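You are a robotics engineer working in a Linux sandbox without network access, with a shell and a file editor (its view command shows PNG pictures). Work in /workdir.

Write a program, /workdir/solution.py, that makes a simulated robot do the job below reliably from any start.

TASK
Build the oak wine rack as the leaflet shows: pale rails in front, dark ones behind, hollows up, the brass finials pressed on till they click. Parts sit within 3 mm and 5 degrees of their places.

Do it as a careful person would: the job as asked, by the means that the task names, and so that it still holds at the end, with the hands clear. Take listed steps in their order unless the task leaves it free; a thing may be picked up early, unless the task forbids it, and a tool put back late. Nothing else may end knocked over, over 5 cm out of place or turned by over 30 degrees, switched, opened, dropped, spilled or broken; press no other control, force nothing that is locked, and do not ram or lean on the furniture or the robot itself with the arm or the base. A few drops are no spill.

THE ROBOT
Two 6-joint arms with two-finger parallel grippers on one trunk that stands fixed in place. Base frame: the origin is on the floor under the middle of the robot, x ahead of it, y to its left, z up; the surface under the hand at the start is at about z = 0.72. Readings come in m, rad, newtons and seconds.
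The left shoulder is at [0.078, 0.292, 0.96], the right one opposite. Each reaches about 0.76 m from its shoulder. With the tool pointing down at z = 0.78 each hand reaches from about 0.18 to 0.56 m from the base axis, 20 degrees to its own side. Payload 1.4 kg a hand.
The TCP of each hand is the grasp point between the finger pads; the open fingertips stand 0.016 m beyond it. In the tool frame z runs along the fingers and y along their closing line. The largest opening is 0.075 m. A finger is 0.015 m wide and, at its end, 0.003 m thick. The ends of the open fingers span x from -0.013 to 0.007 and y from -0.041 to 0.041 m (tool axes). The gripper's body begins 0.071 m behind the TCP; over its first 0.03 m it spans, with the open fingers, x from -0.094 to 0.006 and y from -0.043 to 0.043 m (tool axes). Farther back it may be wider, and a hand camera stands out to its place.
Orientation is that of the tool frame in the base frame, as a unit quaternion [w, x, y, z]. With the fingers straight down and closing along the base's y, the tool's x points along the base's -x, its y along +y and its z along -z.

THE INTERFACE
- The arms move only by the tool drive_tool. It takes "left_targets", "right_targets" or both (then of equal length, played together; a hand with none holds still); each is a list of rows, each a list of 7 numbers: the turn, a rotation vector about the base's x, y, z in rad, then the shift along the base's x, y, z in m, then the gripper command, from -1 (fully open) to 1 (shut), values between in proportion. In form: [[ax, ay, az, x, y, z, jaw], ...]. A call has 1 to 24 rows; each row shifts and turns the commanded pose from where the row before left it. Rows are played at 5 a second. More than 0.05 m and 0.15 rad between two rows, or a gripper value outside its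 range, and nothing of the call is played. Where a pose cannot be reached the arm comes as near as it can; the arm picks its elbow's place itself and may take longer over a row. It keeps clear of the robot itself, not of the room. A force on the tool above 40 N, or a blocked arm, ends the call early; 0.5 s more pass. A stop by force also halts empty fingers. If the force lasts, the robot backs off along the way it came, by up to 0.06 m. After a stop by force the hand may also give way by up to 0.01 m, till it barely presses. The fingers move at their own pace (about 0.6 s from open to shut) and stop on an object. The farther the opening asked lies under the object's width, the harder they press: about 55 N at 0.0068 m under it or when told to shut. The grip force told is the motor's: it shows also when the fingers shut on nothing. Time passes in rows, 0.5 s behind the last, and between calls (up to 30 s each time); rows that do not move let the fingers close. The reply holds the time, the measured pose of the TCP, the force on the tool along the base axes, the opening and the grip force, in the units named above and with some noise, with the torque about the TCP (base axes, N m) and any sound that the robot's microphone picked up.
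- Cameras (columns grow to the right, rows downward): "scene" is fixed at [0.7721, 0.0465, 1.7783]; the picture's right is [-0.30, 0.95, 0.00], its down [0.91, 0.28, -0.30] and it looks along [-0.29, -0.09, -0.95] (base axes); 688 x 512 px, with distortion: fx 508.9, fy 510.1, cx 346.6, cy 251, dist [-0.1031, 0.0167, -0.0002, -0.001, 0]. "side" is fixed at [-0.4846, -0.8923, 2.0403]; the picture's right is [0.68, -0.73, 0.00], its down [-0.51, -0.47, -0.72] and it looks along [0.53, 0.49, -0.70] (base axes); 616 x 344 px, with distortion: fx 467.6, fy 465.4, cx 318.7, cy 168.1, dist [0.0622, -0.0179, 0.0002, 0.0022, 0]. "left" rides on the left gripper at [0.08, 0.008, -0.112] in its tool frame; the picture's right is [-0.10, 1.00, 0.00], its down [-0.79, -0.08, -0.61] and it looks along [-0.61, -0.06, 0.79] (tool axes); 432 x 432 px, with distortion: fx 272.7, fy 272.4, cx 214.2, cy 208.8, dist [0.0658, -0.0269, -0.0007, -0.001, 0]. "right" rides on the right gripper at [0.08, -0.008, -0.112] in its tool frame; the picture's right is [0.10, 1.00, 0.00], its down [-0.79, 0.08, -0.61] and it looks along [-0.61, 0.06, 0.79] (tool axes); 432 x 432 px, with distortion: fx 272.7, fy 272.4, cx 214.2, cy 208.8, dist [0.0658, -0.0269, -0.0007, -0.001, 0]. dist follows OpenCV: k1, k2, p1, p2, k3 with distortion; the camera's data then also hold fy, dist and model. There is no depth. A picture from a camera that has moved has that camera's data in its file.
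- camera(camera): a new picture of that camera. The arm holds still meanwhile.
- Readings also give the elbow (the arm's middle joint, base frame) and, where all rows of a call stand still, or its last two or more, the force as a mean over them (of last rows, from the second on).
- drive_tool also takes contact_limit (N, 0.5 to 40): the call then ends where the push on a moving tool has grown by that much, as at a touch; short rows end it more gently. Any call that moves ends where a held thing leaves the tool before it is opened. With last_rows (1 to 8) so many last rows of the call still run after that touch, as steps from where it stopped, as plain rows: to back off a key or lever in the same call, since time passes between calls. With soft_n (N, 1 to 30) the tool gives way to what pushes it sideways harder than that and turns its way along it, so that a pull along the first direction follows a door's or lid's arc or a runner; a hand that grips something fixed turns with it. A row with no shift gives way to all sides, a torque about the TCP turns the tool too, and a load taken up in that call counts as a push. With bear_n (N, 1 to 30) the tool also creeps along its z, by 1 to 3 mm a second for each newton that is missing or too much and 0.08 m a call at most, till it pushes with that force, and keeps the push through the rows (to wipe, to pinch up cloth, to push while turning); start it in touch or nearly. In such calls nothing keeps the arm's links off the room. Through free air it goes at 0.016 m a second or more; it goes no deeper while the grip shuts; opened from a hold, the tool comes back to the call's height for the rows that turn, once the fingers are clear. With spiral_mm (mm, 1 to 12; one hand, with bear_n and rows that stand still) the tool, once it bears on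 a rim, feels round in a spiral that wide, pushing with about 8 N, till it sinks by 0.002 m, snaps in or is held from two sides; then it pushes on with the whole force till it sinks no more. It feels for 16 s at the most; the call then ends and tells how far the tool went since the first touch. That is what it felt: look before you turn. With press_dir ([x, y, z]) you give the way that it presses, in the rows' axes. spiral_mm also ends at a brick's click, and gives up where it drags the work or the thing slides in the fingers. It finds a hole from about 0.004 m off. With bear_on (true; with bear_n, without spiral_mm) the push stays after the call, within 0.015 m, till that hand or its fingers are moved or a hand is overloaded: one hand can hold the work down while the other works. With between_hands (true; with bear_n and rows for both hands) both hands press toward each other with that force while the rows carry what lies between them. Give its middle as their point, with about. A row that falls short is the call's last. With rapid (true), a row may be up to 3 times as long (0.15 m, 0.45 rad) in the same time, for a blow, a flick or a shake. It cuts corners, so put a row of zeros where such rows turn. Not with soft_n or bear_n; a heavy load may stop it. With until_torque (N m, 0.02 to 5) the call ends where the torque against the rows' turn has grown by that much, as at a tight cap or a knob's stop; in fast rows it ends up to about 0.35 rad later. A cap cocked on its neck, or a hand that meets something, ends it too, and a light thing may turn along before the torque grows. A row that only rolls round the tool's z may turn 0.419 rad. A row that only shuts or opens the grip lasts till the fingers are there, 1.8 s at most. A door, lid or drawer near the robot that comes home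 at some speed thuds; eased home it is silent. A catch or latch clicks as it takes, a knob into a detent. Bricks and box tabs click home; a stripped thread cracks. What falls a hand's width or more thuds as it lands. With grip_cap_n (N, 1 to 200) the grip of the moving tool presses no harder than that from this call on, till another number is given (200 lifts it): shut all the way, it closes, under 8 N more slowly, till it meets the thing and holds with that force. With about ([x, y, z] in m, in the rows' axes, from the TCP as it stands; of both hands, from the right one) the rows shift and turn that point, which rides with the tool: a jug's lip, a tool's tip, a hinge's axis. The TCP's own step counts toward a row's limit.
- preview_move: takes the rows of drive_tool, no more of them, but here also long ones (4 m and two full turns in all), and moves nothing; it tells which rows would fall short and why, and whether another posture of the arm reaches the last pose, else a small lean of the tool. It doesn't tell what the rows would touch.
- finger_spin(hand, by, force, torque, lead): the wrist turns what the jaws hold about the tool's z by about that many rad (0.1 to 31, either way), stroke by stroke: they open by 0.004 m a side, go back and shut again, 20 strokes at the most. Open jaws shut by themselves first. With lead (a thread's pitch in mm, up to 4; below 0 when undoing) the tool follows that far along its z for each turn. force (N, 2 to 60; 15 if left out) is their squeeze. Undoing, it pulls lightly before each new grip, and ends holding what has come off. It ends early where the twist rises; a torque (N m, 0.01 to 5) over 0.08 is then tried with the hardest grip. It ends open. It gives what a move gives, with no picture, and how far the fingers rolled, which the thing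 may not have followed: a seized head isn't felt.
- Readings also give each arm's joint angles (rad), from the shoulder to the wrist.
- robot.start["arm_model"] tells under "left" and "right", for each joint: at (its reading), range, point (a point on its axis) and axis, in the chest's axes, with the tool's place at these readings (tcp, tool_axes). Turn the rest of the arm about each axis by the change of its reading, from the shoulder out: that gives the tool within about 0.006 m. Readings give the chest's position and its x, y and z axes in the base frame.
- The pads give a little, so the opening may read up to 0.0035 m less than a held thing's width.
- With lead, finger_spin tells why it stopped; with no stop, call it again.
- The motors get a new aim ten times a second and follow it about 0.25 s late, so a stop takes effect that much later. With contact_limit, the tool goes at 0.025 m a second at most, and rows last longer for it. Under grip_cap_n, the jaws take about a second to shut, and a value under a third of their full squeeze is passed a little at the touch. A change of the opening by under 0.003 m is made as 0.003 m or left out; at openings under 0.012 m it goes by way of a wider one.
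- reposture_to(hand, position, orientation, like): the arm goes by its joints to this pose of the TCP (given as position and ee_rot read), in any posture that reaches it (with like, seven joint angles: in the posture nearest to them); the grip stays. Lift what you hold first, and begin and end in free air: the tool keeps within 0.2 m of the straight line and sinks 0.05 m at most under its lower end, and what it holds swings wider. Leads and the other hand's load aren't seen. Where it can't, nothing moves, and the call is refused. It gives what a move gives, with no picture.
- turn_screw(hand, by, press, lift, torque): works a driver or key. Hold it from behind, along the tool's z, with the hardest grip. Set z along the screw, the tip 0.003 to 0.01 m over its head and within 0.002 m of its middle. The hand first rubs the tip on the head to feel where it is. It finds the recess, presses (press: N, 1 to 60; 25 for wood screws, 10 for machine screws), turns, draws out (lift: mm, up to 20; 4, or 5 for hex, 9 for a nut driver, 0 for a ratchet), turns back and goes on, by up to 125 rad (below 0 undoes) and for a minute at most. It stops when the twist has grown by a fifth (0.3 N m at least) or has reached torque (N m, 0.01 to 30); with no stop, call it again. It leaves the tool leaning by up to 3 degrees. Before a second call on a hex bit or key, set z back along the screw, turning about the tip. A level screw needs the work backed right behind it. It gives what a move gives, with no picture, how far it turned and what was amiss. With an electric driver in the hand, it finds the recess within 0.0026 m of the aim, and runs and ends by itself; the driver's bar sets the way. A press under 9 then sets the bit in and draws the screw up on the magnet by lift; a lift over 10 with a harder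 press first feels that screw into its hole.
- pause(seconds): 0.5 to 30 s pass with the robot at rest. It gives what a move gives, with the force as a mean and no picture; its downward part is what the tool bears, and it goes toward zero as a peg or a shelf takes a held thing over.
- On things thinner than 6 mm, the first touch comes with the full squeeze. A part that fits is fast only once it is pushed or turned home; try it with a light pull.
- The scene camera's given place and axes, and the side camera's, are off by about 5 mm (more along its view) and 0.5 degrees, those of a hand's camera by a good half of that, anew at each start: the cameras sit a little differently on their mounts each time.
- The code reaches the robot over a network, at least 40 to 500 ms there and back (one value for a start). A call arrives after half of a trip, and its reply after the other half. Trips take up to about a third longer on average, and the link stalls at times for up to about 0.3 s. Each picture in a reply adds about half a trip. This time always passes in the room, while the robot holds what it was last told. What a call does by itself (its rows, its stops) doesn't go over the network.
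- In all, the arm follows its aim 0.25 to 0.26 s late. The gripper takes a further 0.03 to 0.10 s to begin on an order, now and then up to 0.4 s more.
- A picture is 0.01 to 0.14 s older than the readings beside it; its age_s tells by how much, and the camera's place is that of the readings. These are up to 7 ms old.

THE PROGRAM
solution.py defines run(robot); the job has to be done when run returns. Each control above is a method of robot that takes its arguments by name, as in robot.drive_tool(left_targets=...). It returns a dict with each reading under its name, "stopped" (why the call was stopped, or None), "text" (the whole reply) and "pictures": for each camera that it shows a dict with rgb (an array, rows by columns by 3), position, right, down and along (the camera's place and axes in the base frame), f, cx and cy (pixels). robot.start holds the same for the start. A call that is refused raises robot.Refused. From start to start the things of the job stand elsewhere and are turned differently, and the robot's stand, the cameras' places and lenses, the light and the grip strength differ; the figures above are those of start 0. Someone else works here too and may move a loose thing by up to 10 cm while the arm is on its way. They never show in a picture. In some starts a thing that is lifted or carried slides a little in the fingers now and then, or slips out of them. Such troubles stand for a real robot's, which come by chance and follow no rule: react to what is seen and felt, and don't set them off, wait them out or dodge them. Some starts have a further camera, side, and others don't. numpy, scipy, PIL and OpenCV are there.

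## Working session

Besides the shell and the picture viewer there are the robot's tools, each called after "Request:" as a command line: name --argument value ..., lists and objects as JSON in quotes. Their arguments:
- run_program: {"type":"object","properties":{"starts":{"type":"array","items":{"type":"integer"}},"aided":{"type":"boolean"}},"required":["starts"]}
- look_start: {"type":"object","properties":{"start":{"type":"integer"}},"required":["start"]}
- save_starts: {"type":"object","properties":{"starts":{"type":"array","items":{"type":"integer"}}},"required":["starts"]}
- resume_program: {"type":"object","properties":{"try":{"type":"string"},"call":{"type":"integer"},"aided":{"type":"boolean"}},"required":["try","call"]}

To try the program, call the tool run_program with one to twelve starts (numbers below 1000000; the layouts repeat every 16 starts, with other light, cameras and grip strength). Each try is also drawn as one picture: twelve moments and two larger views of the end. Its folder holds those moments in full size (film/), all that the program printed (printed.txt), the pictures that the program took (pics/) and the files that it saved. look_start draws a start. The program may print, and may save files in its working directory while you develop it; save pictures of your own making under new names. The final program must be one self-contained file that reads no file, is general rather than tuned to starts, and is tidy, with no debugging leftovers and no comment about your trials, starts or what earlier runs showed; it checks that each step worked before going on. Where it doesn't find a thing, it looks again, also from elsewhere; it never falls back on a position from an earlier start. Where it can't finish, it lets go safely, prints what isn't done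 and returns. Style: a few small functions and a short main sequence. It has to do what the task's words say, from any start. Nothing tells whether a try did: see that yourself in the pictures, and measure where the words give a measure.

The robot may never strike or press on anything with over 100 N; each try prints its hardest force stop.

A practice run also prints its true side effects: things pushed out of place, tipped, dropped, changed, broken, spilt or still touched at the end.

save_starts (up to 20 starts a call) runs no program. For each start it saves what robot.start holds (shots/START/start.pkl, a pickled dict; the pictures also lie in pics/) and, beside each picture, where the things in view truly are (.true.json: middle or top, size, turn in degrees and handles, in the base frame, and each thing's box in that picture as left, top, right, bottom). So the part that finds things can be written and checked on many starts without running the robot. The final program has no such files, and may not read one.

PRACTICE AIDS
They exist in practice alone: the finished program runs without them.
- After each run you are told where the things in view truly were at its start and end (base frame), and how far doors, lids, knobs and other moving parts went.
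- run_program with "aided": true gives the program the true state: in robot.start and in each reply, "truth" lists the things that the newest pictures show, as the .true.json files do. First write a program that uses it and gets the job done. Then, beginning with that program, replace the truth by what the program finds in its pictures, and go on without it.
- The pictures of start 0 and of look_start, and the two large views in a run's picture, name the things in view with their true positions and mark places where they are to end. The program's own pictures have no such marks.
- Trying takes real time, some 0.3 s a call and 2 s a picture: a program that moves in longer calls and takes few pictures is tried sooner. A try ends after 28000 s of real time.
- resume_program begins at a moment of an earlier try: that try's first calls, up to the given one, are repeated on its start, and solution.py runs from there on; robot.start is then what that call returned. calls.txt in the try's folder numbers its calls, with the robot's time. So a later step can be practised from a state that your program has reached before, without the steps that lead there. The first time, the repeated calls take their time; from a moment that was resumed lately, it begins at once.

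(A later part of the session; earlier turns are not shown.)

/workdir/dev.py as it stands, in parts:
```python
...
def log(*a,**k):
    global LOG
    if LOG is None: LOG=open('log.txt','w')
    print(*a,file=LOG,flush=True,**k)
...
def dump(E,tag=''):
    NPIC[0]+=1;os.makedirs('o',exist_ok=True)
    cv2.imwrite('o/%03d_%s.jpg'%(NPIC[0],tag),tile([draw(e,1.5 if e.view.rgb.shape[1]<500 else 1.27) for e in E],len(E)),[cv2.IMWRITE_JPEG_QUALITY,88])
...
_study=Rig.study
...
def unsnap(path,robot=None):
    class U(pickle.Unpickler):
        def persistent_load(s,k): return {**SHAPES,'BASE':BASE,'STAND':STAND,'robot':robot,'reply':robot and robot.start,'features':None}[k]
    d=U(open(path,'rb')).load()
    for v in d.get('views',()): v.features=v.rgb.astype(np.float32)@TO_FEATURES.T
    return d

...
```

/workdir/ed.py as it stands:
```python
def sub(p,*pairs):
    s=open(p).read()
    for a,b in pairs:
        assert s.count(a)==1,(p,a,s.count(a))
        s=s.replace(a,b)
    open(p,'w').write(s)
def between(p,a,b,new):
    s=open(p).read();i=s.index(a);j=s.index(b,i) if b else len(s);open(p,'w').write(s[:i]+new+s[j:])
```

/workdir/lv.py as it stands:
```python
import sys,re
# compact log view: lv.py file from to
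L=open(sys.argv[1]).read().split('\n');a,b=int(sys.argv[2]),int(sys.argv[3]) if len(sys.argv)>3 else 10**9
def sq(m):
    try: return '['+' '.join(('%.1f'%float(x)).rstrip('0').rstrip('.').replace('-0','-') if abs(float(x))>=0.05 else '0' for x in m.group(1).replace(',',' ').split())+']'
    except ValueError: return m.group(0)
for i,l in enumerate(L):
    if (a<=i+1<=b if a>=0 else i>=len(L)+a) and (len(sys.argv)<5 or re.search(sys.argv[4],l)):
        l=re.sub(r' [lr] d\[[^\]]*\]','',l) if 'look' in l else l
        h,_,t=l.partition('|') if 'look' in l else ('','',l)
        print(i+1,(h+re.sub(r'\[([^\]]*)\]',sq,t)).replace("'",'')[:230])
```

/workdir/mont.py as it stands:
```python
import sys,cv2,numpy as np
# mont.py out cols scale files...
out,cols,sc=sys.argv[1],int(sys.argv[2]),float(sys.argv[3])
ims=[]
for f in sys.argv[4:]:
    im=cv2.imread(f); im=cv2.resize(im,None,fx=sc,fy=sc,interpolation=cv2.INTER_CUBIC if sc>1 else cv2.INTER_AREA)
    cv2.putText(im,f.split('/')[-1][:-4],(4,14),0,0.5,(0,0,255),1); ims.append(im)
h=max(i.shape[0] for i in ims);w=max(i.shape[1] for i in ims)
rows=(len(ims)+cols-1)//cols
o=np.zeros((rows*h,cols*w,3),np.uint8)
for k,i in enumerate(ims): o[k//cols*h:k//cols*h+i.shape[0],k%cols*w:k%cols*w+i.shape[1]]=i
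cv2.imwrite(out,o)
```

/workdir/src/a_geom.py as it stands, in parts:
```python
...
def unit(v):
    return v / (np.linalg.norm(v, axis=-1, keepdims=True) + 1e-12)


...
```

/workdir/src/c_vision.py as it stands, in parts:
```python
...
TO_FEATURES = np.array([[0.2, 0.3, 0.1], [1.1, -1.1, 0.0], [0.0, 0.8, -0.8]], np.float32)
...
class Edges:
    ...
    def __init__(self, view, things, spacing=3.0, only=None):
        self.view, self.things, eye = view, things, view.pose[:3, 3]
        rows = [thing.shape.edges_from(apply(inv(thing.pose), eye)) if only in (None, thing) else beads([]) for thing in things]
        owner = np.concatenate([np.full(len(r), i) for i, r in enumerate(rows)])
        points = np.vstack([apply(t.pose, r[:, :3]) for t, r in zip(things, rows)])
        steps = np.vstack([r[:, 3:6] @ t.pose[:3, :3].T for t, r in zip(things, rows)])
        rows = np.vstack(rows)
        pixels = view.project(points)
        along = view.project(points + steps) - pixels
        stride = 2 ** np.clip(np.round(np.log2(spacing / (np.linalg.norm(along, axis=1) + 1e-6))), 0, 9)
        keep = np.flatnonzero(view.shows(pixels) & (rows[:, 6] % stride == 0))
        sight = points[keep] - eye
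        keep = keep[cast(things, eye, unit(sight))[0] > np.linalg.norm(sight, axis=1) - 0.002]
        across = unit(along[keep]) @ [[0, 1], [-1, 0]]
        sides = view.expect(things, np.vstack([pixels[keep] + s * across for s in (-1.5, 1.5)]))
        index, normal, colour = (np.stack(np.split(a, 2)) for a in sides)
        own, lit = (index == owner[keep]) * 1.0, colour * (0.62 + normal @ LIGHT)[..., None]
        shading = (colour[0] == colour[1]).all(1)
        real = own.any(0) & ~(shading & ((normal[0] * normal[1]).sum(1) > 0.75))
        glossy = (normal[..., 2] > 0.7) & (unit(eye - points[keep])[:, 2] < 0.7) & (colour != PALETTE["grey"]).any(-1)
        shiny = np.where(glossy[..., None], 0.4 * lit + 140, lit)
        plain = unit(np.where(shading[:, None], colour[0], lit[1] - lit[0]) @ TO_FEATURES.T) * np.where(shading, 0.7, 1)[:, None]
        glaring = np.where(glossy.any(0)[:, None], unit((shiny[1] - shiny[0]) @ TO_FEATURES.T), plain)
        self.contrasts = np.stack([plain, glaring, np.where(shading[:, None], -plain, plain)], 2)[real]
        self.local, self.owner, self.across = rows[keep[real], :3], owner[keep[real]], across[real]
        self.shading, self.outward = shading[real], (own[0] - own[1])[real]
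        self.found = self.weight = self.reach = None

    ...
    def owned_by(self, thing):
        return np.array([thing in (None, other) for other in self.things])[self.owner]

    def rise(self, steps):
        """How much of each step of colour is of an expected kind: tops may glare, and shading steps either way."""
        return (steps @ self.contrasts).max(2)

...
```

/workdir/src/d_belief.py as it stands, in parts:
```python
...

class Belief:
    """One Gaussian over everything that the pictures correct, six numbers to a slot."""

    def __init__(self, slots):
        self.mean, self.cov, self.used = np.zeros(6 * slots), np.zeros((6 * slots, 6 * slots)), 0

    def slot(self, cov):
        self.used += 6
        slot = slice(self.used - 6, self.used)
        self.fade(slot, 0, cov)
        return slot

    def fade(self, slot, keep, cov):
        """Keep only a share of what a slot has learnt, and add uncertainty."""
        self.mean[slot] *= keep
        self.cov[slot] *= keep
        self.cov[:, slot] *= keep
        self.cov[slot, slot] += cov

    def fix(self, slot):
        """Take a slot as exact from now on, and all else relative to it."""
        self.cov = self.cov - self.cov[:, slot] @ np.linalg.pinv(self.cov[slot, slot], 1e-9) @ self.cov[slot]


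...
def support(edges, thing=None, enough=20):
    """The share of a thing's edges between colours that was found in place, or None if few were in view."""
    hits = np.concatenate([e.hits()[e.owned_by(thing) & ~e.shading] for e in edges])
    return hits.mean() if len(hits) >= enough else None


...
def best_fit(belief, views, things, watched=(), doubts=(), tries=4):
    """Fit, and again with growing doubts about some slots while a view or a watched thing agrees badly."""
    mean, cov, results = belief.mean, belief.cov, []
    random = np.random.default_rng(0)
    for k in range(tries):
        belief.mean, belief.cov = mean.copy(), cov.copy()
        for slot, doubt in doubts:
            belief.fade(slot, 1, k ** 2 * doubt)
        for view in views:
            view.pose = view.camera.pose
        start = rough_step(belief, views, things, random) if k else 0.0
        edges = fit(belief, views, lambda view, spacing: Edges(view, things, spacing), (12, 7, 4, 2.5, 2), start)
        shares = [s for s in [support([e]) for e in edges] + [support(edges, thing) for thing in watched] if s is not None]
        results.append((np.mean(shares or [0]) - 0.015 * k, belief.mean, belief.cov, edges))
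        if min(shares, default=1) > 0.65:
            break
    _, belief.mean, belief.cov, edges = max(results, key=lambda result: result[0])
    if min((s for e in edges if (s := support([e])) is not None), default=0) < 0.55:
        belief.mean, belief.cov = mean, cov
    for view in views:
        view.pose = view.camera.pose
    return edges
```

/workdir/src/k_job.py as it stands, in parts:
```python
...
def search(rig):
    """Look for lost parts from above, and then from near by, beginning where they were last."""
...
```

View /workdir/runs/021_start39/film.png

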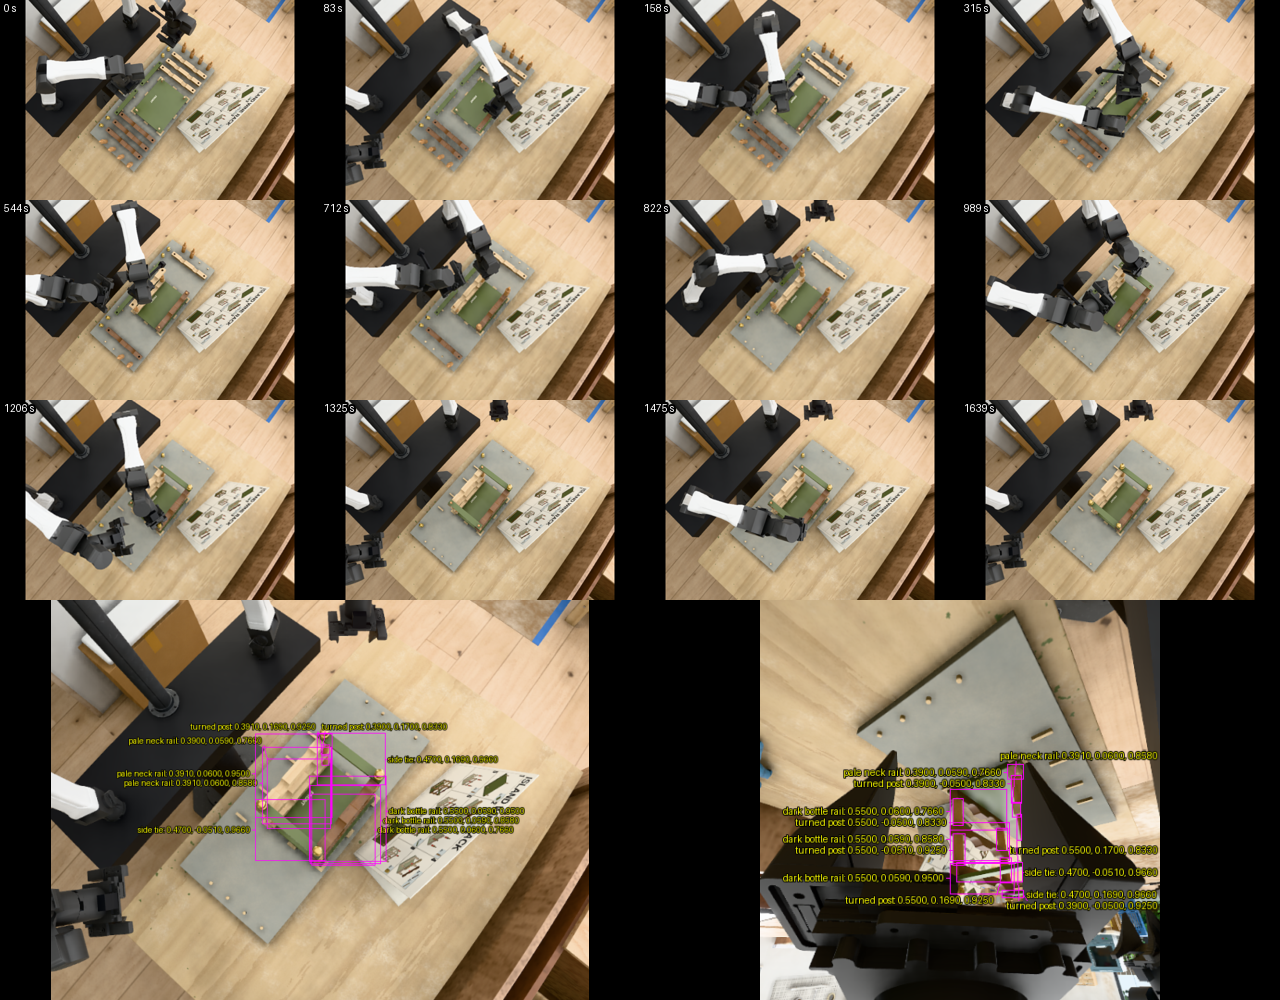

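```bash
cd /workdir && python3 lv.py runs/021_start39/log.txt 608 720 "look|RECOVER|place|slide|hand_over"|cut -c1-150; echo; python3 lv.py runs/021_start43/log.txt 715 770 "look|RECOVER|place|slide|hand_over"|cut -c1-150;  echo; python3 lv.py runs/021_start18/log.txt 630 690 "look|RECOVER|place|slide|hand_over|found|pick"|cut -c1-150
```

```text
609   slide [0 0 40] left [1.6 -1.6 4.9 -11.1 -6.3 0.3] F [0.3 0 -1.9] w 20.5
610  look#174 [left] [0.85]  finial 0.73 d[0.3 -.3 0.5 -.8 0.2 0.1] 
611 - place l p[8 0 4] z[-.8 0 -.6] y[0 -1 0] c0.15 s0 call 649
614  look#175 [left, right] [0.65, 0.82]  finial 0.55 d[-.7 -.4 0.2 -.6 -4.2 -1.1] 
615   slide [-.7 -1.2 -10.2] left [-.2 -1.9 2.2 -8.5 -9.4 2.9] F [3.1 -3.1 -.1] w 20.5
616  look#176 [left, right] [0.63, 0.82]  finial 0.55 d[0 -.2 -.7 -1.6 1.9 -.2] 
619  look#177 [left, right] [0.63, 0.84]  finial 0.53 d[-.1 -.4 -.5 -1.5 12.5 -1.7] 
622  look#178 [left, right] [0.62, 0.83]  finial 0.51 d[0.2 -.1 0.1 0.7 1.7 -1.2] 
626  look#179 [left, right] [0.64, 0.82]  finial 0.46 d[0 -.2 0.3 -.6 -.7 -1.1] 
628   slide [-1.6 1.2 -1.8] left [-2.6 -.3 -1.6 9 -4 4.5] F [2.6 -2 0.3] w 20.5
629  look#180 [left, right] [0.19, 0.79]  finial 0.27 d[0 0 0 0 0 0] 
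630 - RECOVER the finial has not gone over its pegs call 671
631   slide [0 0 20] left [-.8 0.9 -1.2 1.7 2.2 -.3] F [-2.1 2.5 -1.8] w 20.5
634  look#181 [scene] [0.77]
636 - place l p[8 0 4] z[-.8 0 -.6] y[0 -1 0] c0.31 s0 call 677
639  look#182 [left, right] [0.43, 0.68]  finial 0.27 d[0 0 0 0 0 0] 
640 - RECOVER the finial is not seen where it should be call 681
643  look#183 [scene] [0.76]
645 - place l p[8 0 4] z[-.8 0 -.6] y[0 -1 0] c0.59 s0 call 686
648  look#184 [left, right] [0.34, 0.8]  finial 0.53 d[0 0 0 0 0 0] 
649   slide [-3 -1 -13.1] left [0.7 0.5 6.2 -11.5 -14.1 0.1] F [3.3 -.7 0.5] w 20.5
650  look#185 [left, right] [0.13, 0.79]  finial 0.32 d[0 0 0 0 0 0] 
655  look#186 [left, right] [0.18, 0.76]  finial 0.26 d[0 0 0 0 0 0] 
658   slide [-1.8 1.1 -4.4] left [-.8 0.5 -1.6 -.4 2.9 -6.1] F [1.7 -2.6 0.4] w 20.5
659  look#187 [left, right] [0.14, 0.83]  finial 0.15 d[0 0 0 0 0 0] 
660 - RECOVER the finial has not gone over its pegs call 704
661   slide [0 0 20] left [0.3 0.7 1.1 2.9 2 3.1] F [-2.5 2.8 -1.2] w 20.5
664  look#188 [scene] [0.77]
666 - place l p[8 0 4] z[-.8 0 -.6] y[0 -1 0] c0.64 s0 call 711
669  look#189 [left, right] [0.66, 0.85]  finial 0.34 d[-1.6 1.7 -1.8 -18.5 -29.1 -3.9] 
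670 - RECOVER the finial is not seen where it should be call 715
673  look#190 [scene] [0.76]
675 - place l p[5 0 6] z[-.8 0 -.6] y[0 -1 0] c0.80 s0 call 720
678  look#191 [left, right] [0.67, 0.82]  finial 0.65 d[1.1 -1.2 2.3 -8.5 17.1 0.2] 
679   slide [-2.2 -2.5 -13.2] left [0.3 -.6 5.1 -3.6 -14.3 -.1] F [2.1 -1.8 2.3] w 20.5
680  look#192 [left, right] [0.64, 0.82]  finial 0.56 d[-.6 -.2 -.8 -6 -18.2 -1.9] 
684  look#193 [left, right] [0.62, 0.83]  finial 0.47 d[0.1 0.1 0 -2.7 0.3 0.1] 
687   slide [0.7 -.4 -1.6] left [-1.1 1.4 -.7 2.3 8.7 1.3] F [-.8 0.9 1.5] w 20.5
688  look#194 [left, right] [0.52, 0.79]  finial 0.13 d[0 0 0 0 0 0] 
689 - RECOVER the finial has not gone over its pegs call 737
690   slide [0 0 20] left [-.7 0.8 2.4 -1.5 -2.1 -.2] F [-2.3 2.7 -1.1] w 20.5
693  look#195 [scene] [0.76]
695 - place l p[6 0 4] z[-.8 0 -.6] y[0 -1 0] c1.23 s0 call 743
698  look#196 [left, right] [0.6, 0.74]  finial 0.29 d[0 0 0 0 0 0] 
699 - RECOVER the finial is not seen where it should be call 747
702  look#197 [scene] [0.76]
704 - place l p[6 0 4] z[-.8 0 -.6] y[0 -1 0] c1.42 s0 call 752
707  look#198 [left, right] [0.64, 0.79]  finial 0.56 d[-.4 -.5 -.1 -1.7 2.3 -.1] 
708   slide [-2.4 -2 -10.2] left [0.6 0.2 8 -8.6 -12.1 -.3] F [2.4 -1.8 -.2] w 20.5
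709  look#199 [left, right] [0.64, 0.81]  finial 0.51 d[-.4 0 -.5 -2.5 -6.2 -1.1] 
712  look#200 [left, right] [0.64, 0.81]  finial 0.57 d[-.1 -.2 0.2 -2.5 -4.4 -.8] 
714   slide [0.4 0.7 -3] left [-.7 1.6 -1.5 -.2 4.8 -.5] F [2.4 -1.7 1.3] w 20.5
715  look#201 [left, right] [0.3, 0.82]  finial 0.47 d[0 0 0 0 0 0] 
716   slide [-33.6 8.1 28.8] left [-2 -.4 -3.7 10.1 6.7 -1.6] F [1.4 -1.6 0.7] w 41.4
717  look#202 [left, right] [0.73, 0.77]  finial 0.6 d[-.1 -.1 0.4 -.2 -.2 0] 

715   slide [3.5 4.3 -23.9] left [2.1 0.3 2.2 -6.8 -10 1.7] F [-.5 -.6 0.9] w 40.8
716  look#191 [right] [0.96]  finial 0.88 d[0.2 0.5 0 -.2 -.6 3.2] 
717   slide [2.3 0.5 -15.3] left [1.4 -.2 0.8 0.6 -3.8 2] F [-.2 -.2 0.1] w 40.8
719   slide [0 0 40] left [-.6 0 -.3 0.3 0.1 -.1] F [-.5 -.4 -1.7] w 20.4
720  look#192 [right] [0.94]  finial 0.86 d[1.4 0.2 -.3 -8.7 -27 -1.6] 
721 - place r p[8 0 -3] z[-1 0 0] y[0 -1 0] c0.28 s0 call 765
724  look#193 [right, left] [0.85, 0.9]  finial 1.0 d[0 -.1 1 0.3 -1.7 1.1] 
725   slide [-.8 0.8 -10.2] left [-1 -.3 0.1 -5.3 -12.8 1.7] F [1.3 0.5 0.3] w 20.4
726  look#194 [right, left] [0.78, 0.91]  finial 0.97 d[-.1 0.3 0.1 0.4 0.4 1] 
730  look#195 [right, left] [0.85, 0.9]  finial 0.96 d[-.1 0 -.1 0.2 1.7 0.1] 
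732   slide [0.1 -.1 -3.9] left [0.2 -.2 -1.7 3 7.4 -1.8] F [-.4 -1.2 0.8] w 20.4
733  look#196 [right, left] [0.77, 0.91]  finial None d[0 -.1 0 -.5 0.6 -.6] 
734 - RECOVER the finial has not gone over its pegs call 781
735   slide [0 0 20] left [1.3 0.3 4.8 1.9 -7.1 0.1] F [-.9 -.5 -2.2] w 20.4
738  look#197 [scene] [0.83]
740 - place r p[9 0 -3] z[-1 0 0] y[0 -1 0] c0.36 s0 call 788
743  look#198 [right, left] [0.78, 0.92]  finial 0.9 d[0.6 -2 -.3 1.1 1.4 -1.2] 
744   slide [-.2 2.8 -16.1] left [0.9 2.9 3.7 -1.7 -1.1 4.3] F [0.6 0.3 0] w 20.4
745  look#199 [right, left] [0.75, 0.93]  finial 0.92 d[-.3 0.4 -.3 1.4 1 1.1] 
751  look#200 [right, left] [0.72, 0.93]  finial 0.86 d[-.1 0.1 -.2 -1.7 1 0.4] 
756   slide [-2 -.7 -3.6] left [-1.7 -.4 -1 1.2 4.2 4.2] F [1.3 -.5 -.1] w 20.4
757  look#201 [right, left] [0.69, 0.9]  finial None d[-.6 0.7 0.2 -1.1 1.2 0.8] 
758 - RECOVER the finial has not gone over its pegs call 810
759   slide [0 0 20] left [2.1 0.2 5.5 2.1 -13.3 0.1] F [0.8 0.1 -2.1] w 20.4
762  look#202 [scene] [0.84]
764 - place r p[9 0 -3] z[-1 0 0] y[0 -1 0] c0.58 s0 call 817
767  look#203 [right, left] [0.74, 0.78]  finial 0.76 d[-.5 -.8 0.7 -6.7 5.3 0.9] 
768   slide [0.7 3.9 -8.4] left [1.4 0.1 3.3 3.3 -9.1 0.4] F [1.1 0.2 0] w 20.4
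769  look#204 [right, left] [0.69, 0.8]  finial 0.75 d[-.2 0 -.5 -2.9 3.6 0.5] 

630  look#170 [left] [0.68]  finial 0.68 d[0.1 -.2 0 0.2 0.1 -5.1] 
631   slide [7.6 -14 -10.2] left [-.3 -1.2 1.4 -2.7 -4.9 -3.8] F [-1.3 0.2 1.4] w 41.1
635 - RECOVER stopped in row 7 (left hand): the held thing left the tool; the commanded pose is now the measured one call 680
638  look#171 [scene] [0.83]
639   found | finial | [-181 247 15] tilt0 yaw0
641  look#172 [scene] [0.82]
644  look#173 [left] [0.85]
646 - pick [-181 247 15] tilt0 yaw0 l p[8 0 5] z[-.8 0 -.6] y[0 -1 0] c0.42 s0
648  look#174 [left] [0.76]  finial 0.82 d[-.5 1.1 0.1 -.3 -.2 -2.2] 
649   slide [22.9 8.8 -13.8] left [0.7 1.3 2.9 -1.6 -6.7 1.1] F [-1 1 0.1] w 40.8
650  look#175 [left] [0.82]  finial 0.68 d[0 0.2 0 -.1 -.3 0.2] 
651   slide [13.4 9.5 -8.1] left [0.2 0.3 0.3 -.7 1 0.4] F [-.9 1.7 1.4] w 40.8
653   slide [0 0 40] left [-1.1 0.2 -1.3 0.8 4.8 -.9] F [0.3 -.2 -1.4] w 20.4
654  look#176 [left] [0.79]  finial 0.69 d[0.5 0.5 0.1 4.7 -9 -.4] 
655 - place l p[8 0 4] z[-.8 0 -.6] y[0 -1 0] c0.10 s0 call 696
658  look#177 [left, right] [0.72, 0.78]  finial 0.75 d[0 0.3 -.2 0.8 1.7 -.1] 
659   slide [-1.9 0.6 -12] left [-.3 -.4 8.4 -3.5 -17.1 0.3] F [3.4 -1 0.7] w 20.4
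660  look#178 [left, right] [0.57, 0.78]  finial 0.78 d[0 -.3 -.3 -3.5 -7.3 -.8] 
663  look#179 [left, right] [0.62, 0.77]  finial 0.84 d[0.1 0.1 0 -.2 2 0.1] 
666   slide [-.3 -.4 -1.8] left [-.7 -.5 -2 2 3.9 4.2] F [4 -.4 -.3] w 20.4
667  look#180 [left, right] [0.39, 0.78]  finial 0.24 d[0 0 0 0 0 0] 
668 - RECOVER the finial has not gone over its pegs call 712
669   slide [0 0 20] left [0.5 0 0.9 1 3.7 -.2] F [-2.3 1.1 -1.5] w 20.4
672  look#181 [scene] [0.82]
674 - place l p[8 0 4] z[-.8 0 -.6] y[0 -1 0] c0.42 s0 call 718
677  look#182 [left, right] [0.64, 0.92]  finial 0.7 d[-.2 0.1 0.1 0.6 0.2 0.9] 
678   slide [-.8 -1.8 -11.6] left [0.1 -1.9 7.3 -2.8 -12.7 -3] F [2.7 -.4 -.4] w 20.4
679  look#183 [left, right] [0.58, 0.9]  finial 0.5 d[0 -.2 -.6 -2.1 -3.9 0.7] 
689  look#184 [left, right] [0.56, 0.9]  finial 0.61 d[0 0 0 0 0 0] 
```

```bash
cd /workdir && python3 mont.py v/a.jpg 2 0.8 runs/021_start39/o/{179,180,182,186}_* runs/021_start18/o/180_* runs/021_start43/o/196_*
```

```text
(no output)
```

View /workdir/v/a.jpg

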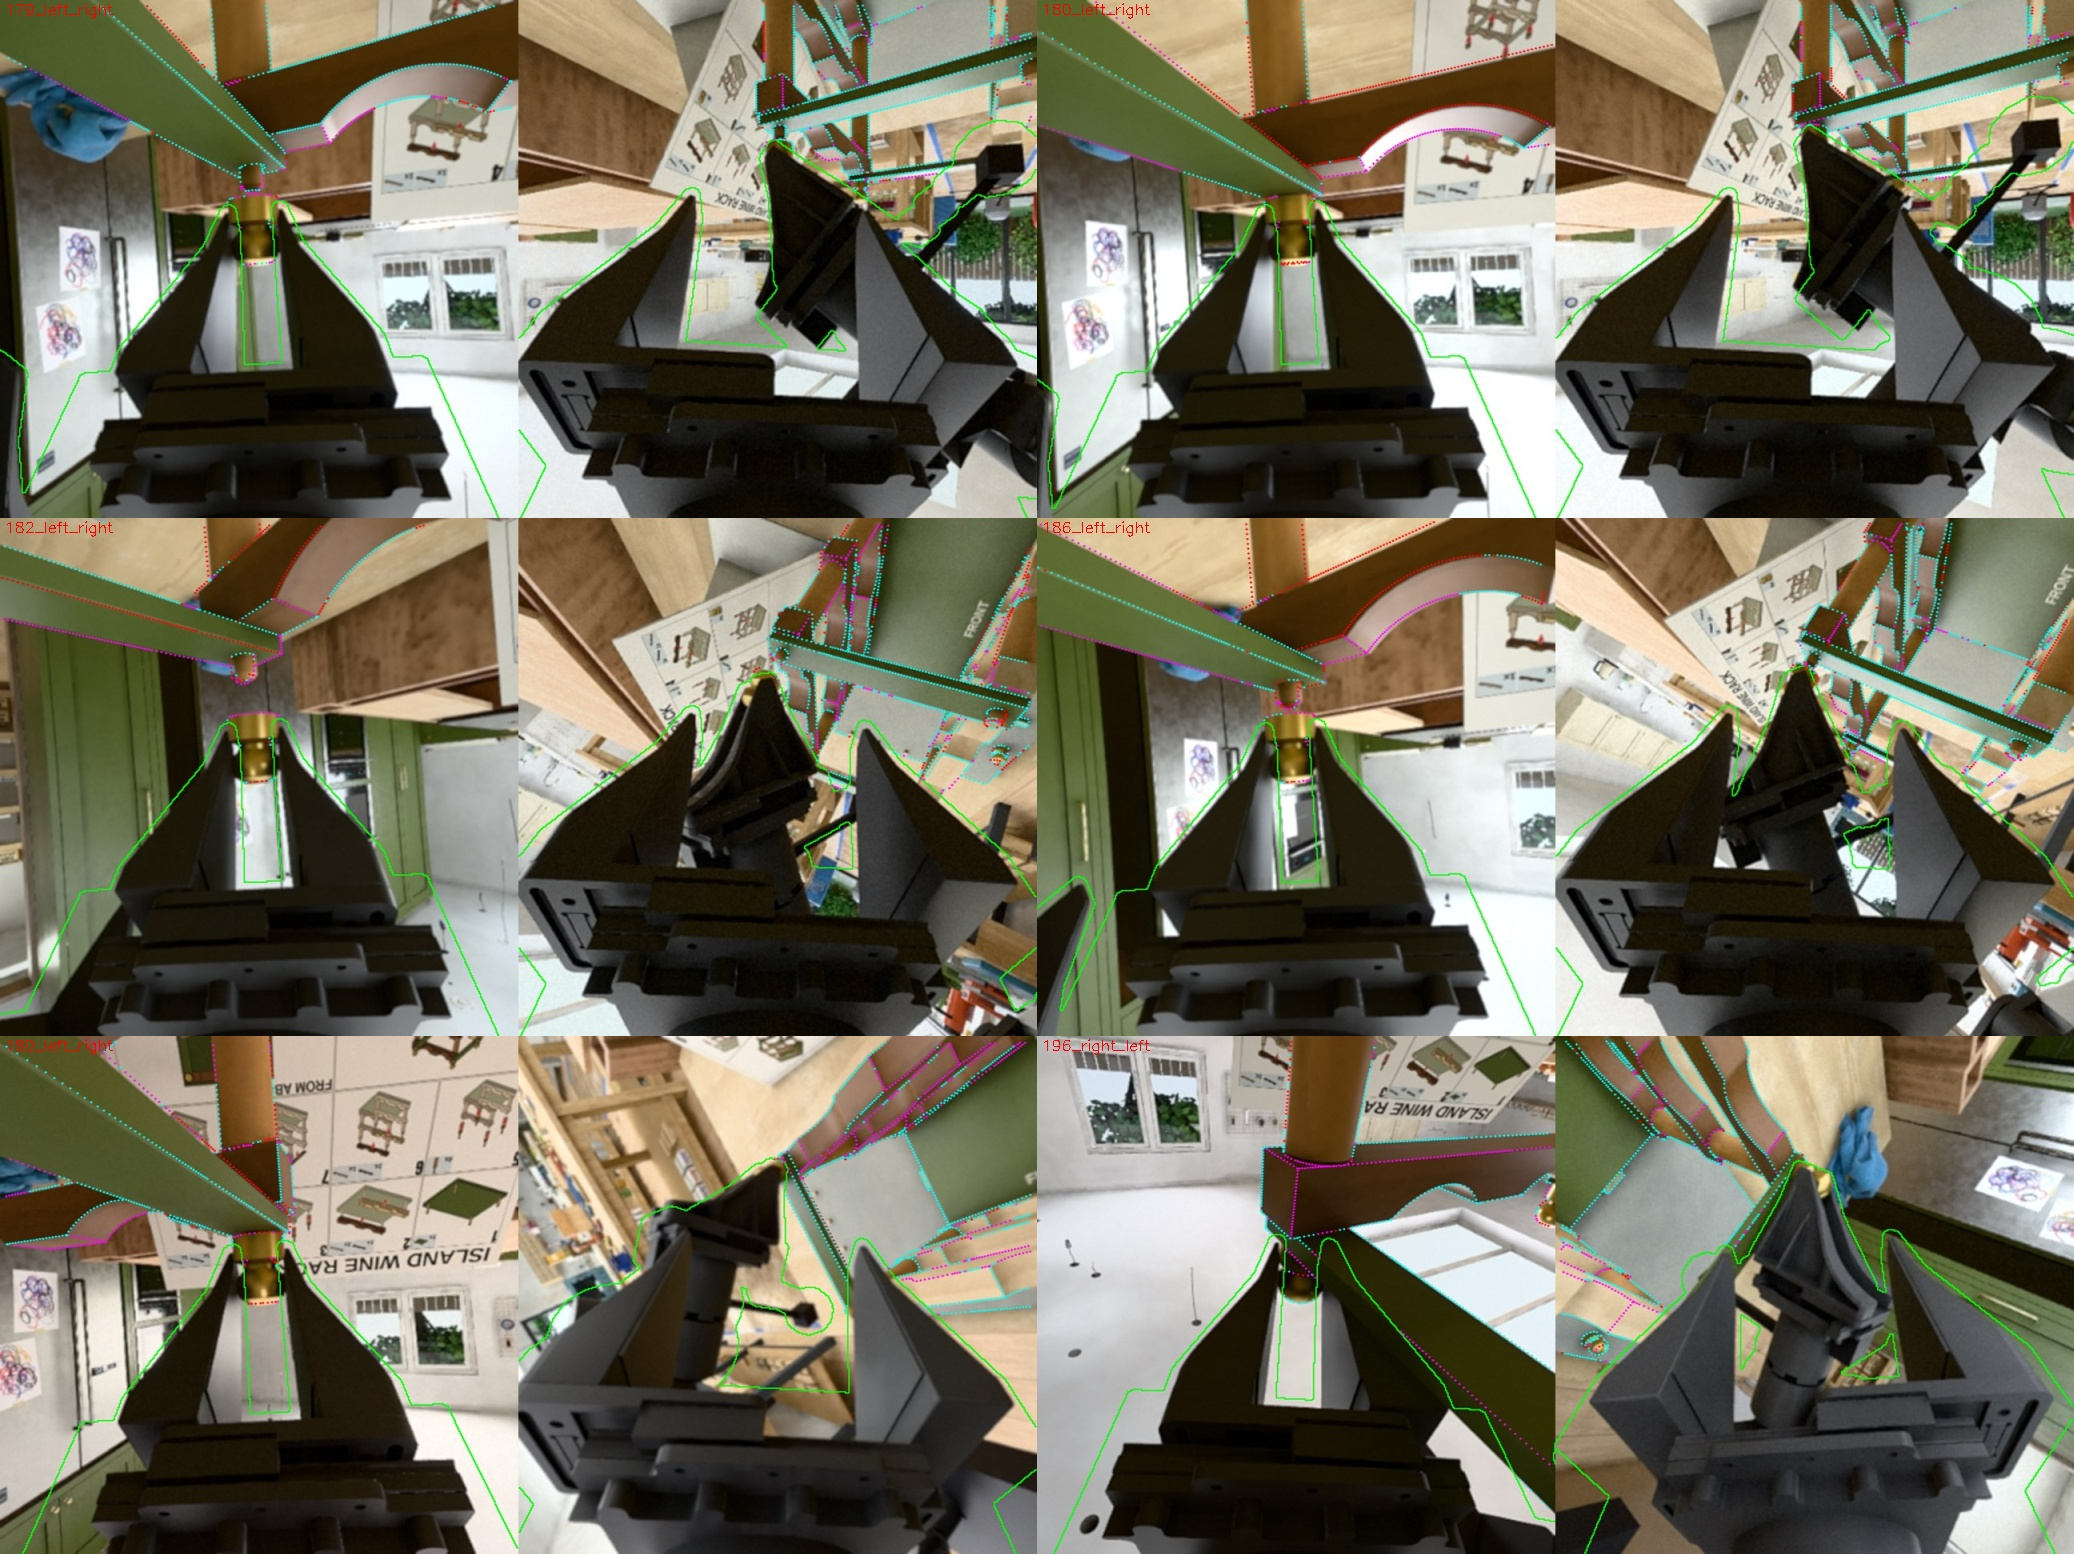

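```bash
cd /workdir && cat t13.py; cat > t32.py <<'E'
# refit saved looks: t32.py out.pkl regex runs...
import os;os.environ['OMP_NUM_THREADS']='1'
import sys,re,dev
from dev import *
res={}
for r in sys.argv[3:]:
    for l in open(r+'/log.txt'):
        m=re.match(r' look#(\d+)',l)
        if m and re.search(sys.argv[2],l):
            n=int(m.group(1));d=unsnap('%s/s/%03d.pkl'%(r,n));rig=d['rig'];w=d['watched'];before=[p.pose for p in w];mean=rig.belief.mean.copy()
            E=dev._study(rig,d['views'],w)
            res[r,n]=dict(views=[support([e]) for e in E],all=support(E),part=support(E,w[0]) if w else None,n=sum((e.owned_by(w[0])&~e.shading).sum() for e in E) if w else 0,held=bool(w and w[0].carrier),kind=w[0].kind if w else None,pose=w[0].pose if w else None,d=gap(w[0].pose,before[0]) if w else None,rej=np.allclose(mean,rig.belief.mean,atol=1e-9))
pickle.dump(res,open(sys.argv[1],'wb'))
E
(time python3 t32.py v/base_a.pkl finial runs/021_start{39,18,29,33} & python3 t32.py v/base_b.pkl finial runs/021_start{43,46,32,36}; wait) 2>&1 | tail -4
```

```text
import os;os.environ['OMP_NUM_THREADS']='1'
from dev import *
import dev
run=sys.argv[1];dev.START[0]=int(re.findall(r'start(\d+)',run)[0]);ims=[]
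class R: pass
for n in sys.argv[2:]:
    d=unsnap(f'{run}/s/{int(n):03d}.pkl');rig=d['rig'];rig.robot=R();rig.robot.truth=d['truth'];t0=time.time()
    E=dev._study(rig,d['views'],d['watched'])
    print(n,[None if support([e]) is None else round(float(support([e])),2) for e in E],*['| %s %s %s'%(w.kind,support(E,w) and round(support(E,w),2),true_off(rig,w)) for w in d['watched']],'%.1fs'%(time.time()-t0))
    ims+=[draw(e,1.5 if e.view.rgb.shape[1]<500 else 1) for e in E]
cv2.imwrite('v/a.jpg',tile(ims[:6],min(3,len(ims))))

real	4m1.432s
user	3m56.257s
sys	0m2.053s
```

```bash
cd /workdir && cat > e4.py <<'E'
from ed import *
sub('src/c_vision.py',("""        self.contrasts = np.stack([plain, glaring, np.where(shading[:, None], -plain, plain)], 2)[real]
""","""        dim = np.where((index < 0)[..., None] & (colour != PALETTE["grey"]).any(-1).all(0)[:, None], PALETTE["black"], lit)
        shaded = np.where(shading[:, None], -plain, unit((dim[1] - dim[0]) @ TO_FEATURES.T))
        self.contrasts = np.stack([plain, glaring, shaded], 2)[real]
"""),("tops may glare, and shading steps either way.","tops may glare, the room be dark, and shading go either way."))
sub('src/d_belief.py',("default=0) < 0.55:","default=0) < AGREED:"),("\n\nclass Belief:","\nAGREED = 0.55\n\n\nclass Belief:"))
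sub('t32.py',("res={}","res={};lib.AGREED=0"))
E
python3 e4.py; (time python3 t32.py v/new_a.pkl finial runs/021_start{39,18,29,33} & python3 t32.py v/new_b.pkl finial runs/021_start{43,46,32,36}; wait) 2>&1 | tail -4
cat > t33.py <<'E'
import pickle,sys,numpy as np
np.set_printoptions(precision=2,suppress=True,linewidth=200)
def load(n): return {**pickle.load(open(f'v/{n}_a.pkl','rb')),**pickle.load(open(f'v/{n}_b.pkl','rb'))}
A,B=load(sys.argv[1]),load(sys.argv[2])
f=lambda x:-1 if x is None else x
for R in A,B:
    print(len(R),'rej',sum(r['rej'] for r in R.values()),'minview pct',np.percentile([min(v for v in r['views'] if v is not None) for r in R.values()],[0,1,5,10,50]),'part',np.percentile([r['part'] for r in R.values() if r['part'] is not None],[0,1,5,10,50]),'None',sum(r['part'] is None for r in R.values()))
for k,b in B.items():
    a=A[k]
    if min(map(f,b['views']))<0.58 or f(b['part'])<0.45: print(k[0][-2:],k[1],np.array(list(map(f,a['views']+[a['part']]))),'->',np.array(list(map(f,b['views']+[b['part']]))),b['n'],'held'*b['held'],b['d']*1e3)
d=np.array([np.abs(A[k]['pose'][:3,3]-B[k]['pose'][:3,3]).max() for k in B if not A[k]['rej']])*1e3;print('moved',np.percentile(d,[50,90,99,100]))
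E
python3 t33.py base new
```

```text
real	2m42.342s
user	2m39.256s
sys	0m1.583s
375 rej 15 minview pct [0.09 0.19 0.57 0.62 0.79] part [0.13 0.25 0.47 0.52 0.72] None 2
375 rej 0 minview pct [0.6  0.63 0.68 0.71 0.84] part [0.38 0.49 0.59 0.63 0.77] None 2
43 196 [ 0.77  0.91 -1.  ] -> [ 0.82  0.91 -1.  ] 12 held [ 0.05 -0.14  0.01 -0.6   0.73 -0.89]
43 201 [ 0.69  0.9  -1.  ] -> [ 0.75  0.9  -1.  ] 19 held [-0.64  0.71  0.21 -1.03  1.38  1.  ]
32 207 [0.85 0.88 0.44] -> [0.9  0.92 0.38] 34 held [-0.06  0.03  0.14 -2.07 -0.51 -0.11]
moved [0.05 0.43 2.54 8.1 ]
```

```bash
cd /workdir && (python3 t32.py v/oth_a.pkl 'rail|tie|post' runs/021_start{39,18} & python3 t32.py v/oth_b.pkl 'rail|tie|post' runs/021_start{43,29}; wait); cat > t34.py <<'E'
import pickle,sys,re,numpy as np
np.set_printoptions(precision=2,suppress=True,linewidth=200)
B={**pickle.load(open('v/oth_a.pkl','rb')),**pickle.load(open('v/oth_b.pkl','rb'))};D=[];S=[]
for r in {k[0] for k in B}:
    for l in open(r+'/log.txt'):
        m=re.match(r' look#(\d+) \[.*?\] \[(.*?)\].*\| (\S+(?: rail)?) (\S+) d\[([^\]]*)\]',l)
        if m and (r,int(m.group(1))) in B:
            b=B[r,int(m.group(1))];d=np.array(m.group(5).split(),float);dd=b['d']*1e3-d;D.append(dd);old=min(x for x in eval(m.group(2)) if x is not None);new=min(v for v in b['views'] if v is not None);S.append((old,new,b['part'] or 0))
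            if np.abs(dd[:3]).max()>1 or new<0.6 or (b['part'] or 0)<0.5: print(r[-2:],m.group(1),m.group(3),old,'%.2f'%new,m.group(4),b['part'],d,b['d']*1e3,l.split('est-true')[-1].strip()[:30])
print(len(D),np.percentile(np.abs(D),[50,90,99],axis=0),np.percentile(S,[0,1,5,50],axis=0))
E
python3 t34.py
```

```text
Traceback (most recent call last):
  File "/workdir/t34.py", line 8, in <module>
    b=B[r,int(m.group(1))];d=np.array(m.group(5).split(),float);dd=b['d']*1e3-d;D.append(dd);old=min(x for x in eval(m.group(2)) if x is not None);new=min(v for v in b['views'] if v is not None);S.append((old,new,b['part'] or 0))
                                                                                                                ~~~~^^^^^^^^^^^^
TypeError: 'float' object is not iterable
```

```bash
cd /workdir && python3 lv.py runs/021_start29/log.txt 66 135 | grep -v "step want" | cut -c1-170; python3 lv.py runs/021_start36/log.txt 343 356 | cut -c1-170;  python3 lv.py runs/021_start33/log.txt 630 644 | cut -c1-170
```

```text
66  look#14 [left, right, scene] [0.75, 0.82, 0.88]  dark rail 0.9 d[-8.1 2.1 -2.2 -5.5 8 4.7] est-true [0.3 0 0.1] tilt 0
67   slide [6.3 -4 -12.2] left [-5.9 -2.5 -3.1 5.4 22.3 -4.8] F [-5.7 0.6 -1.1] w 23.2
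68  look#15 [left, right] [0.72, 0.81]  dark rail 0.86 d[-5.2 1.2 -.2 6.7 -1.7 2.7] est-true [0.3 1.3 0.5] tilt 2
70   settle [0.2 -2.6 -1.5 1.4 -2.6 -1.6 -.1 1] -> [0.2 0.1 0.5 0.3 0.1 0.4 -.1 0.8]
71  look#16 [left, right] [0.67, 0.81]  dark rail 0.77 d[-1.2 -1 -.1 -4 0.8 -.9] est-true [0.7 0 0.3] tilt 1
77   settle [1.4 1.4 0.4 1.1 1.4 0.6 0.1 0.7] -> [0 -.3 0.2 0.7 -.3 0.1 -.1 1.2]
78  look#17 [left, right] [0.81, 0.83]  dark rail 0.8 d[2 0.5 -1 10.4 -3.3 4.4] est-true [0.2 0.8 1.5] tilt 2
85   settle [-2.3 -.7 0.8 -.3 -.7 0 -.5 1.3] -> [0.3 -.1 -.3 0.6 -.1 0.1 0.3 0.9]
86  look#18 [left, right] [0.75, 0.8]  dark rail 0.8 d[-2.1 -.8 0.5 -6.6 5.3 -3.5] est-true [0.4 0.2 0.1] tilt 1
93   settle [2.3 0.5 -.8 1.9 0.6 0.1 0.6 0.6] -> [-.4 -.3 -.7 0 -.3 0 0.4 0.8]
98   slide [0.7 0.3 6.6] left [8.5 -1.4 4.8 11 -22.3 -3.7] F [-17.1 0 2.2] w 23.2
99  look#19 [left, right] [0.6, 0.8]  dark rail 0.8 d[-2.6 0.8 -1.6 5.9 -3 -9.5] est-true [0.9 0.1 0.8] tilt 1
100   settle [8.7 -1.5 0.8 7.6 -1.5 1.1 0.2 -.8] -> [8.7 -1.5 0.8 7.6 -1.5 1.1 0.2 -.8]
105   slide [7 -.5 6.4] left [23.8 -2.7 26.9 5.5 -101.7 -5.2] F [-27.9 -.5 -1.3] w 23.2
106  look#20 [left, right] [0.03, 0.64]  dark rail 0.1 d[0 0 0 0 0 0] est-true [12.6 -.1 16.6] tilt 10
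107   settle [13.3 -1.6 7.6 13.8 -1.5 7.8 0.2 -4.5] -> [13.3 -1.6 7.6 13.8 -1.5 7.8 0.2 -4.5]
108   slide [26 -3 1.8] left [37.3 -1.7 20.6 17.3 -171.1 -11.4] F [-2.7 2.4 6.7] w 23.2
109  look#21 [left, right] [0.78, 0.83]  dark rail 0.76 d[3.8 1.3 1.3 15.3 5.4 8] est-true [0.1 -.2 0.2] tilt 10
110 - RECOVER the dark rail has not gone over its pegs call 83
111   slide [0 0 52] left [30.9 -2 31.5 -6.4 -109.7 10.5] F [1.2 -.1 -2.6] w 23.2
112   travel left left [5.3 -1.5 8.8 -5.3 0.8 6.7] cpu 2.4 clock 157.5
113   travel right left [5.5 10.3 4.4 0.8 -1.7 3.6] cpu 0.0 clock 162.1
114  look#22 [scene] [0.91]
115   none | post | 0.53,0.30 [21 -343 34] tilt0 yaw0 | 0.42,0.17 [9 -373 12] tilt90 yaw159
116 == seat 0 dark rail [0 1] call 89 clock 162.1 10:33:45
117 - hand_over r p[0 -4 4] z[-.5 0.6 -.6] y[0 -.7 -.7] c0.82 s0 [-181 -92 78] tilt2 yaw108 call 89
118   travel left left [0.1 -8.3 -11.4 9.7 -2.6 3.6] cpu 0.1 clock 170.0
119   travel right left [0.9 -3 -2.5 -11.3 -2.2 -3.1] cpu 2.3 clock 177.2
120  look#23 [right, left] [0.66, 0.75]  dark rail 0.87 d[5.2 1.2 0 -9.9 7.5 6.2] est-true [-.1 0.4 -.7] tilt 1
121   slide [17 23.6 -16.6] left [0.7 2.8 3.4 5.9 -10.3 6.7] F [-.4 -.4 0.8] w 46.0
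122  look#24 [right, left] [0.8, 0.78]  dark rail 0.9 d[0.1 0.3 -.1 -.1 3 -1.1] est-true [-.1 0.8 -.9] tilt 1
123   slide [9.4 13.9 -7.8] left [1.3 -.3 0.6 1.2 -2.8 -7.8] F [-.1 -1.2 0.5] w 46.0
124   settle [1 -.2 0.4 0.1 -.1 -.5] -> [1 -.2 0.4 0.1 -.1 -.5]
125   slide [-11.6 35 25.8] left [3.1 0.6 1.2 0 -2.4 3.9] F [0.7 -2.1 -.8] w 52.4
126  look#25 [right, left] [0.73, 0.74]  dark rail 0.79 d[0.4 -.2 0 3.1 4.8 0.7] est-true [-.8 1.4 0] tilt 1
127   travel left left [-.5 -12.3 0.3 -5 3.9 -4] cpu 2.0 clock 198.1
128 - place r p[-1 -4 4] z[-.5 0.6 -.6] y[0 -.7 -.7] c0.72 s30 call 105
129   travel right left [2.4 3.4 -6.7 9.4 -1.6 0.7] cpu 2.2 clock 204.2
130   travel left left [3.1 -12.8 -1.3 -5.4 -2.9 -2.3] cpu 0.0 clock 208.3
131  look#26 [right, left, scene] [0.81, 0.81, 0.92]  dark rail 0.84 d[-.4 -.9 -1.2 -6.4 -.1 -2.4] est-true [-.8 0.5 0.7] tilt 0
132   slide [1.8 -1.5 -13.7] left [-3 -1.2 -7.8 -7.5 14.2 1] F [-2.2 -1.3 -.1] w 32.8
133  look#27 [right, left] [0.79, 0.82]  dark rail 0.78 d[-.1 0.1 -.2 -1.3 -1.4 -.1] est-true [-.1 0.6 1] tilt 1
135   settle [-.6 0.3 -3.1 -.2 0.4 -2.6 -.3 0.6] -> [-.4 0.3 0.9 -.2 0.4 0.6 0.2 0]
343   slide [10.4 0.3 -14.2] left [0.9 0.5 -.2 -2 -1.7 -.3] F [-1.4 -.3 1] w 44.3
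344   settle [0.9 0.5 -.2 -.1 -.1 0] -> [0.9 0.5 -.2 -.1 -.1 0]
345   slide [0 0 40] left [-.6 0.6 0.4 0.4 1.4 0.7] F [0.8 0.5 -2.5] w 23.5
346  look#85 [left] [0.8]  pale rail 0.86 d[0.4 0.9 -.8 1.2 -2.2 0.1] est-true [-.3 0 0] tilt 0
347 - place l p[0 0 10] z[-.5 0 -.9] y[0 -1 0] c0.05 s0 call 341
348 - RECOVER the left arm is held back call 342
349   travel left left [3 3.5 8.9 -10 -15.3 3.1] cpu 0.1 clock 557.2
350  look#86 [scene] [0.88]
351 == seat 7 pale rail [2 3] call 346 clock 557.2 10:42:22
352 - place l p[0 0 10] z[-.5 0 -.9] y[0 -1 0] c0.64 s0 call 346
353   travel left left [-1.2 -1.9 6.8 1.9 0.4 4.3] cpu 0.2 clock 565.0
354   travel right left [0.5 8.4 -3.1 -2 -2.1 5.5] cpu 0.0 clock 571.1
355  look#87 [left, right, scene] [0.84, 0.87, 0.88]  pale rail 0.93 d[-.1 0.1 -.5 2.8 -2.6 -1.5] est-true [-.7 0.3 0.4] tilt 0
356   slide [-3.3 -1.1 -15.1] left [1.4 -.7 2.2 -9 -.6 2.4] F [0.7 -.6 -.5] w 23.5
630  look#167 [right, left] [0.76, 0.91]  tie 0.88 d[0.3 -.2 0 0.1 -1.4 1.3] est-true [-.3 -.4 0.5] tilt 0
631   heights [0.1 -.1] astray 0.4
632 == seat 16 finial [0] call 667 clock 1184.3 10:57:17
633  look#168 [scene] [0.78]
634   travel right left [0.1 -4.8 -3.2 -2.2 2.3 -2.9] cpu 0.0 clock 1197.2
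635 - pick [-183 245 15] tilt0 yaw1 l p[8 0 5] z[-.8 0 -.6] y[0 -1 0] c0.45 s0
636    SHORT left hand out of reach, approached as far as the arm can row 15 (row 15: the arm would meet the robots body; short by 0.004 m and 0.017 rad) call 671
637 - RECOVER left hand out of reach, approached as far as the arm can call 672
638   travel left left [4.7 13.4 -3 5.5 -.1 6.2] cpu 0.2 clock 1216.2
639  look#169 [scene] [0.8]
640 == seat 16 finial [0] call 677 clock 1216.2 10:57:45
641  look#170 [scene] [0.8]
642 - pick [-183 300 15] tilt0 yaw-3 l p[-8 0 5] z[0.8 0 -.6] y[0 1 0] c0.45 s0
643   travel left left [-2 0.5 -13.9 3.6 -2.5 4.3] cpu 0.0 clock 1228.0
644  look#171 [left] [0.69]  finial 0.76 d[-.3 -.4 0.1 0 -.2 13.9] 
```

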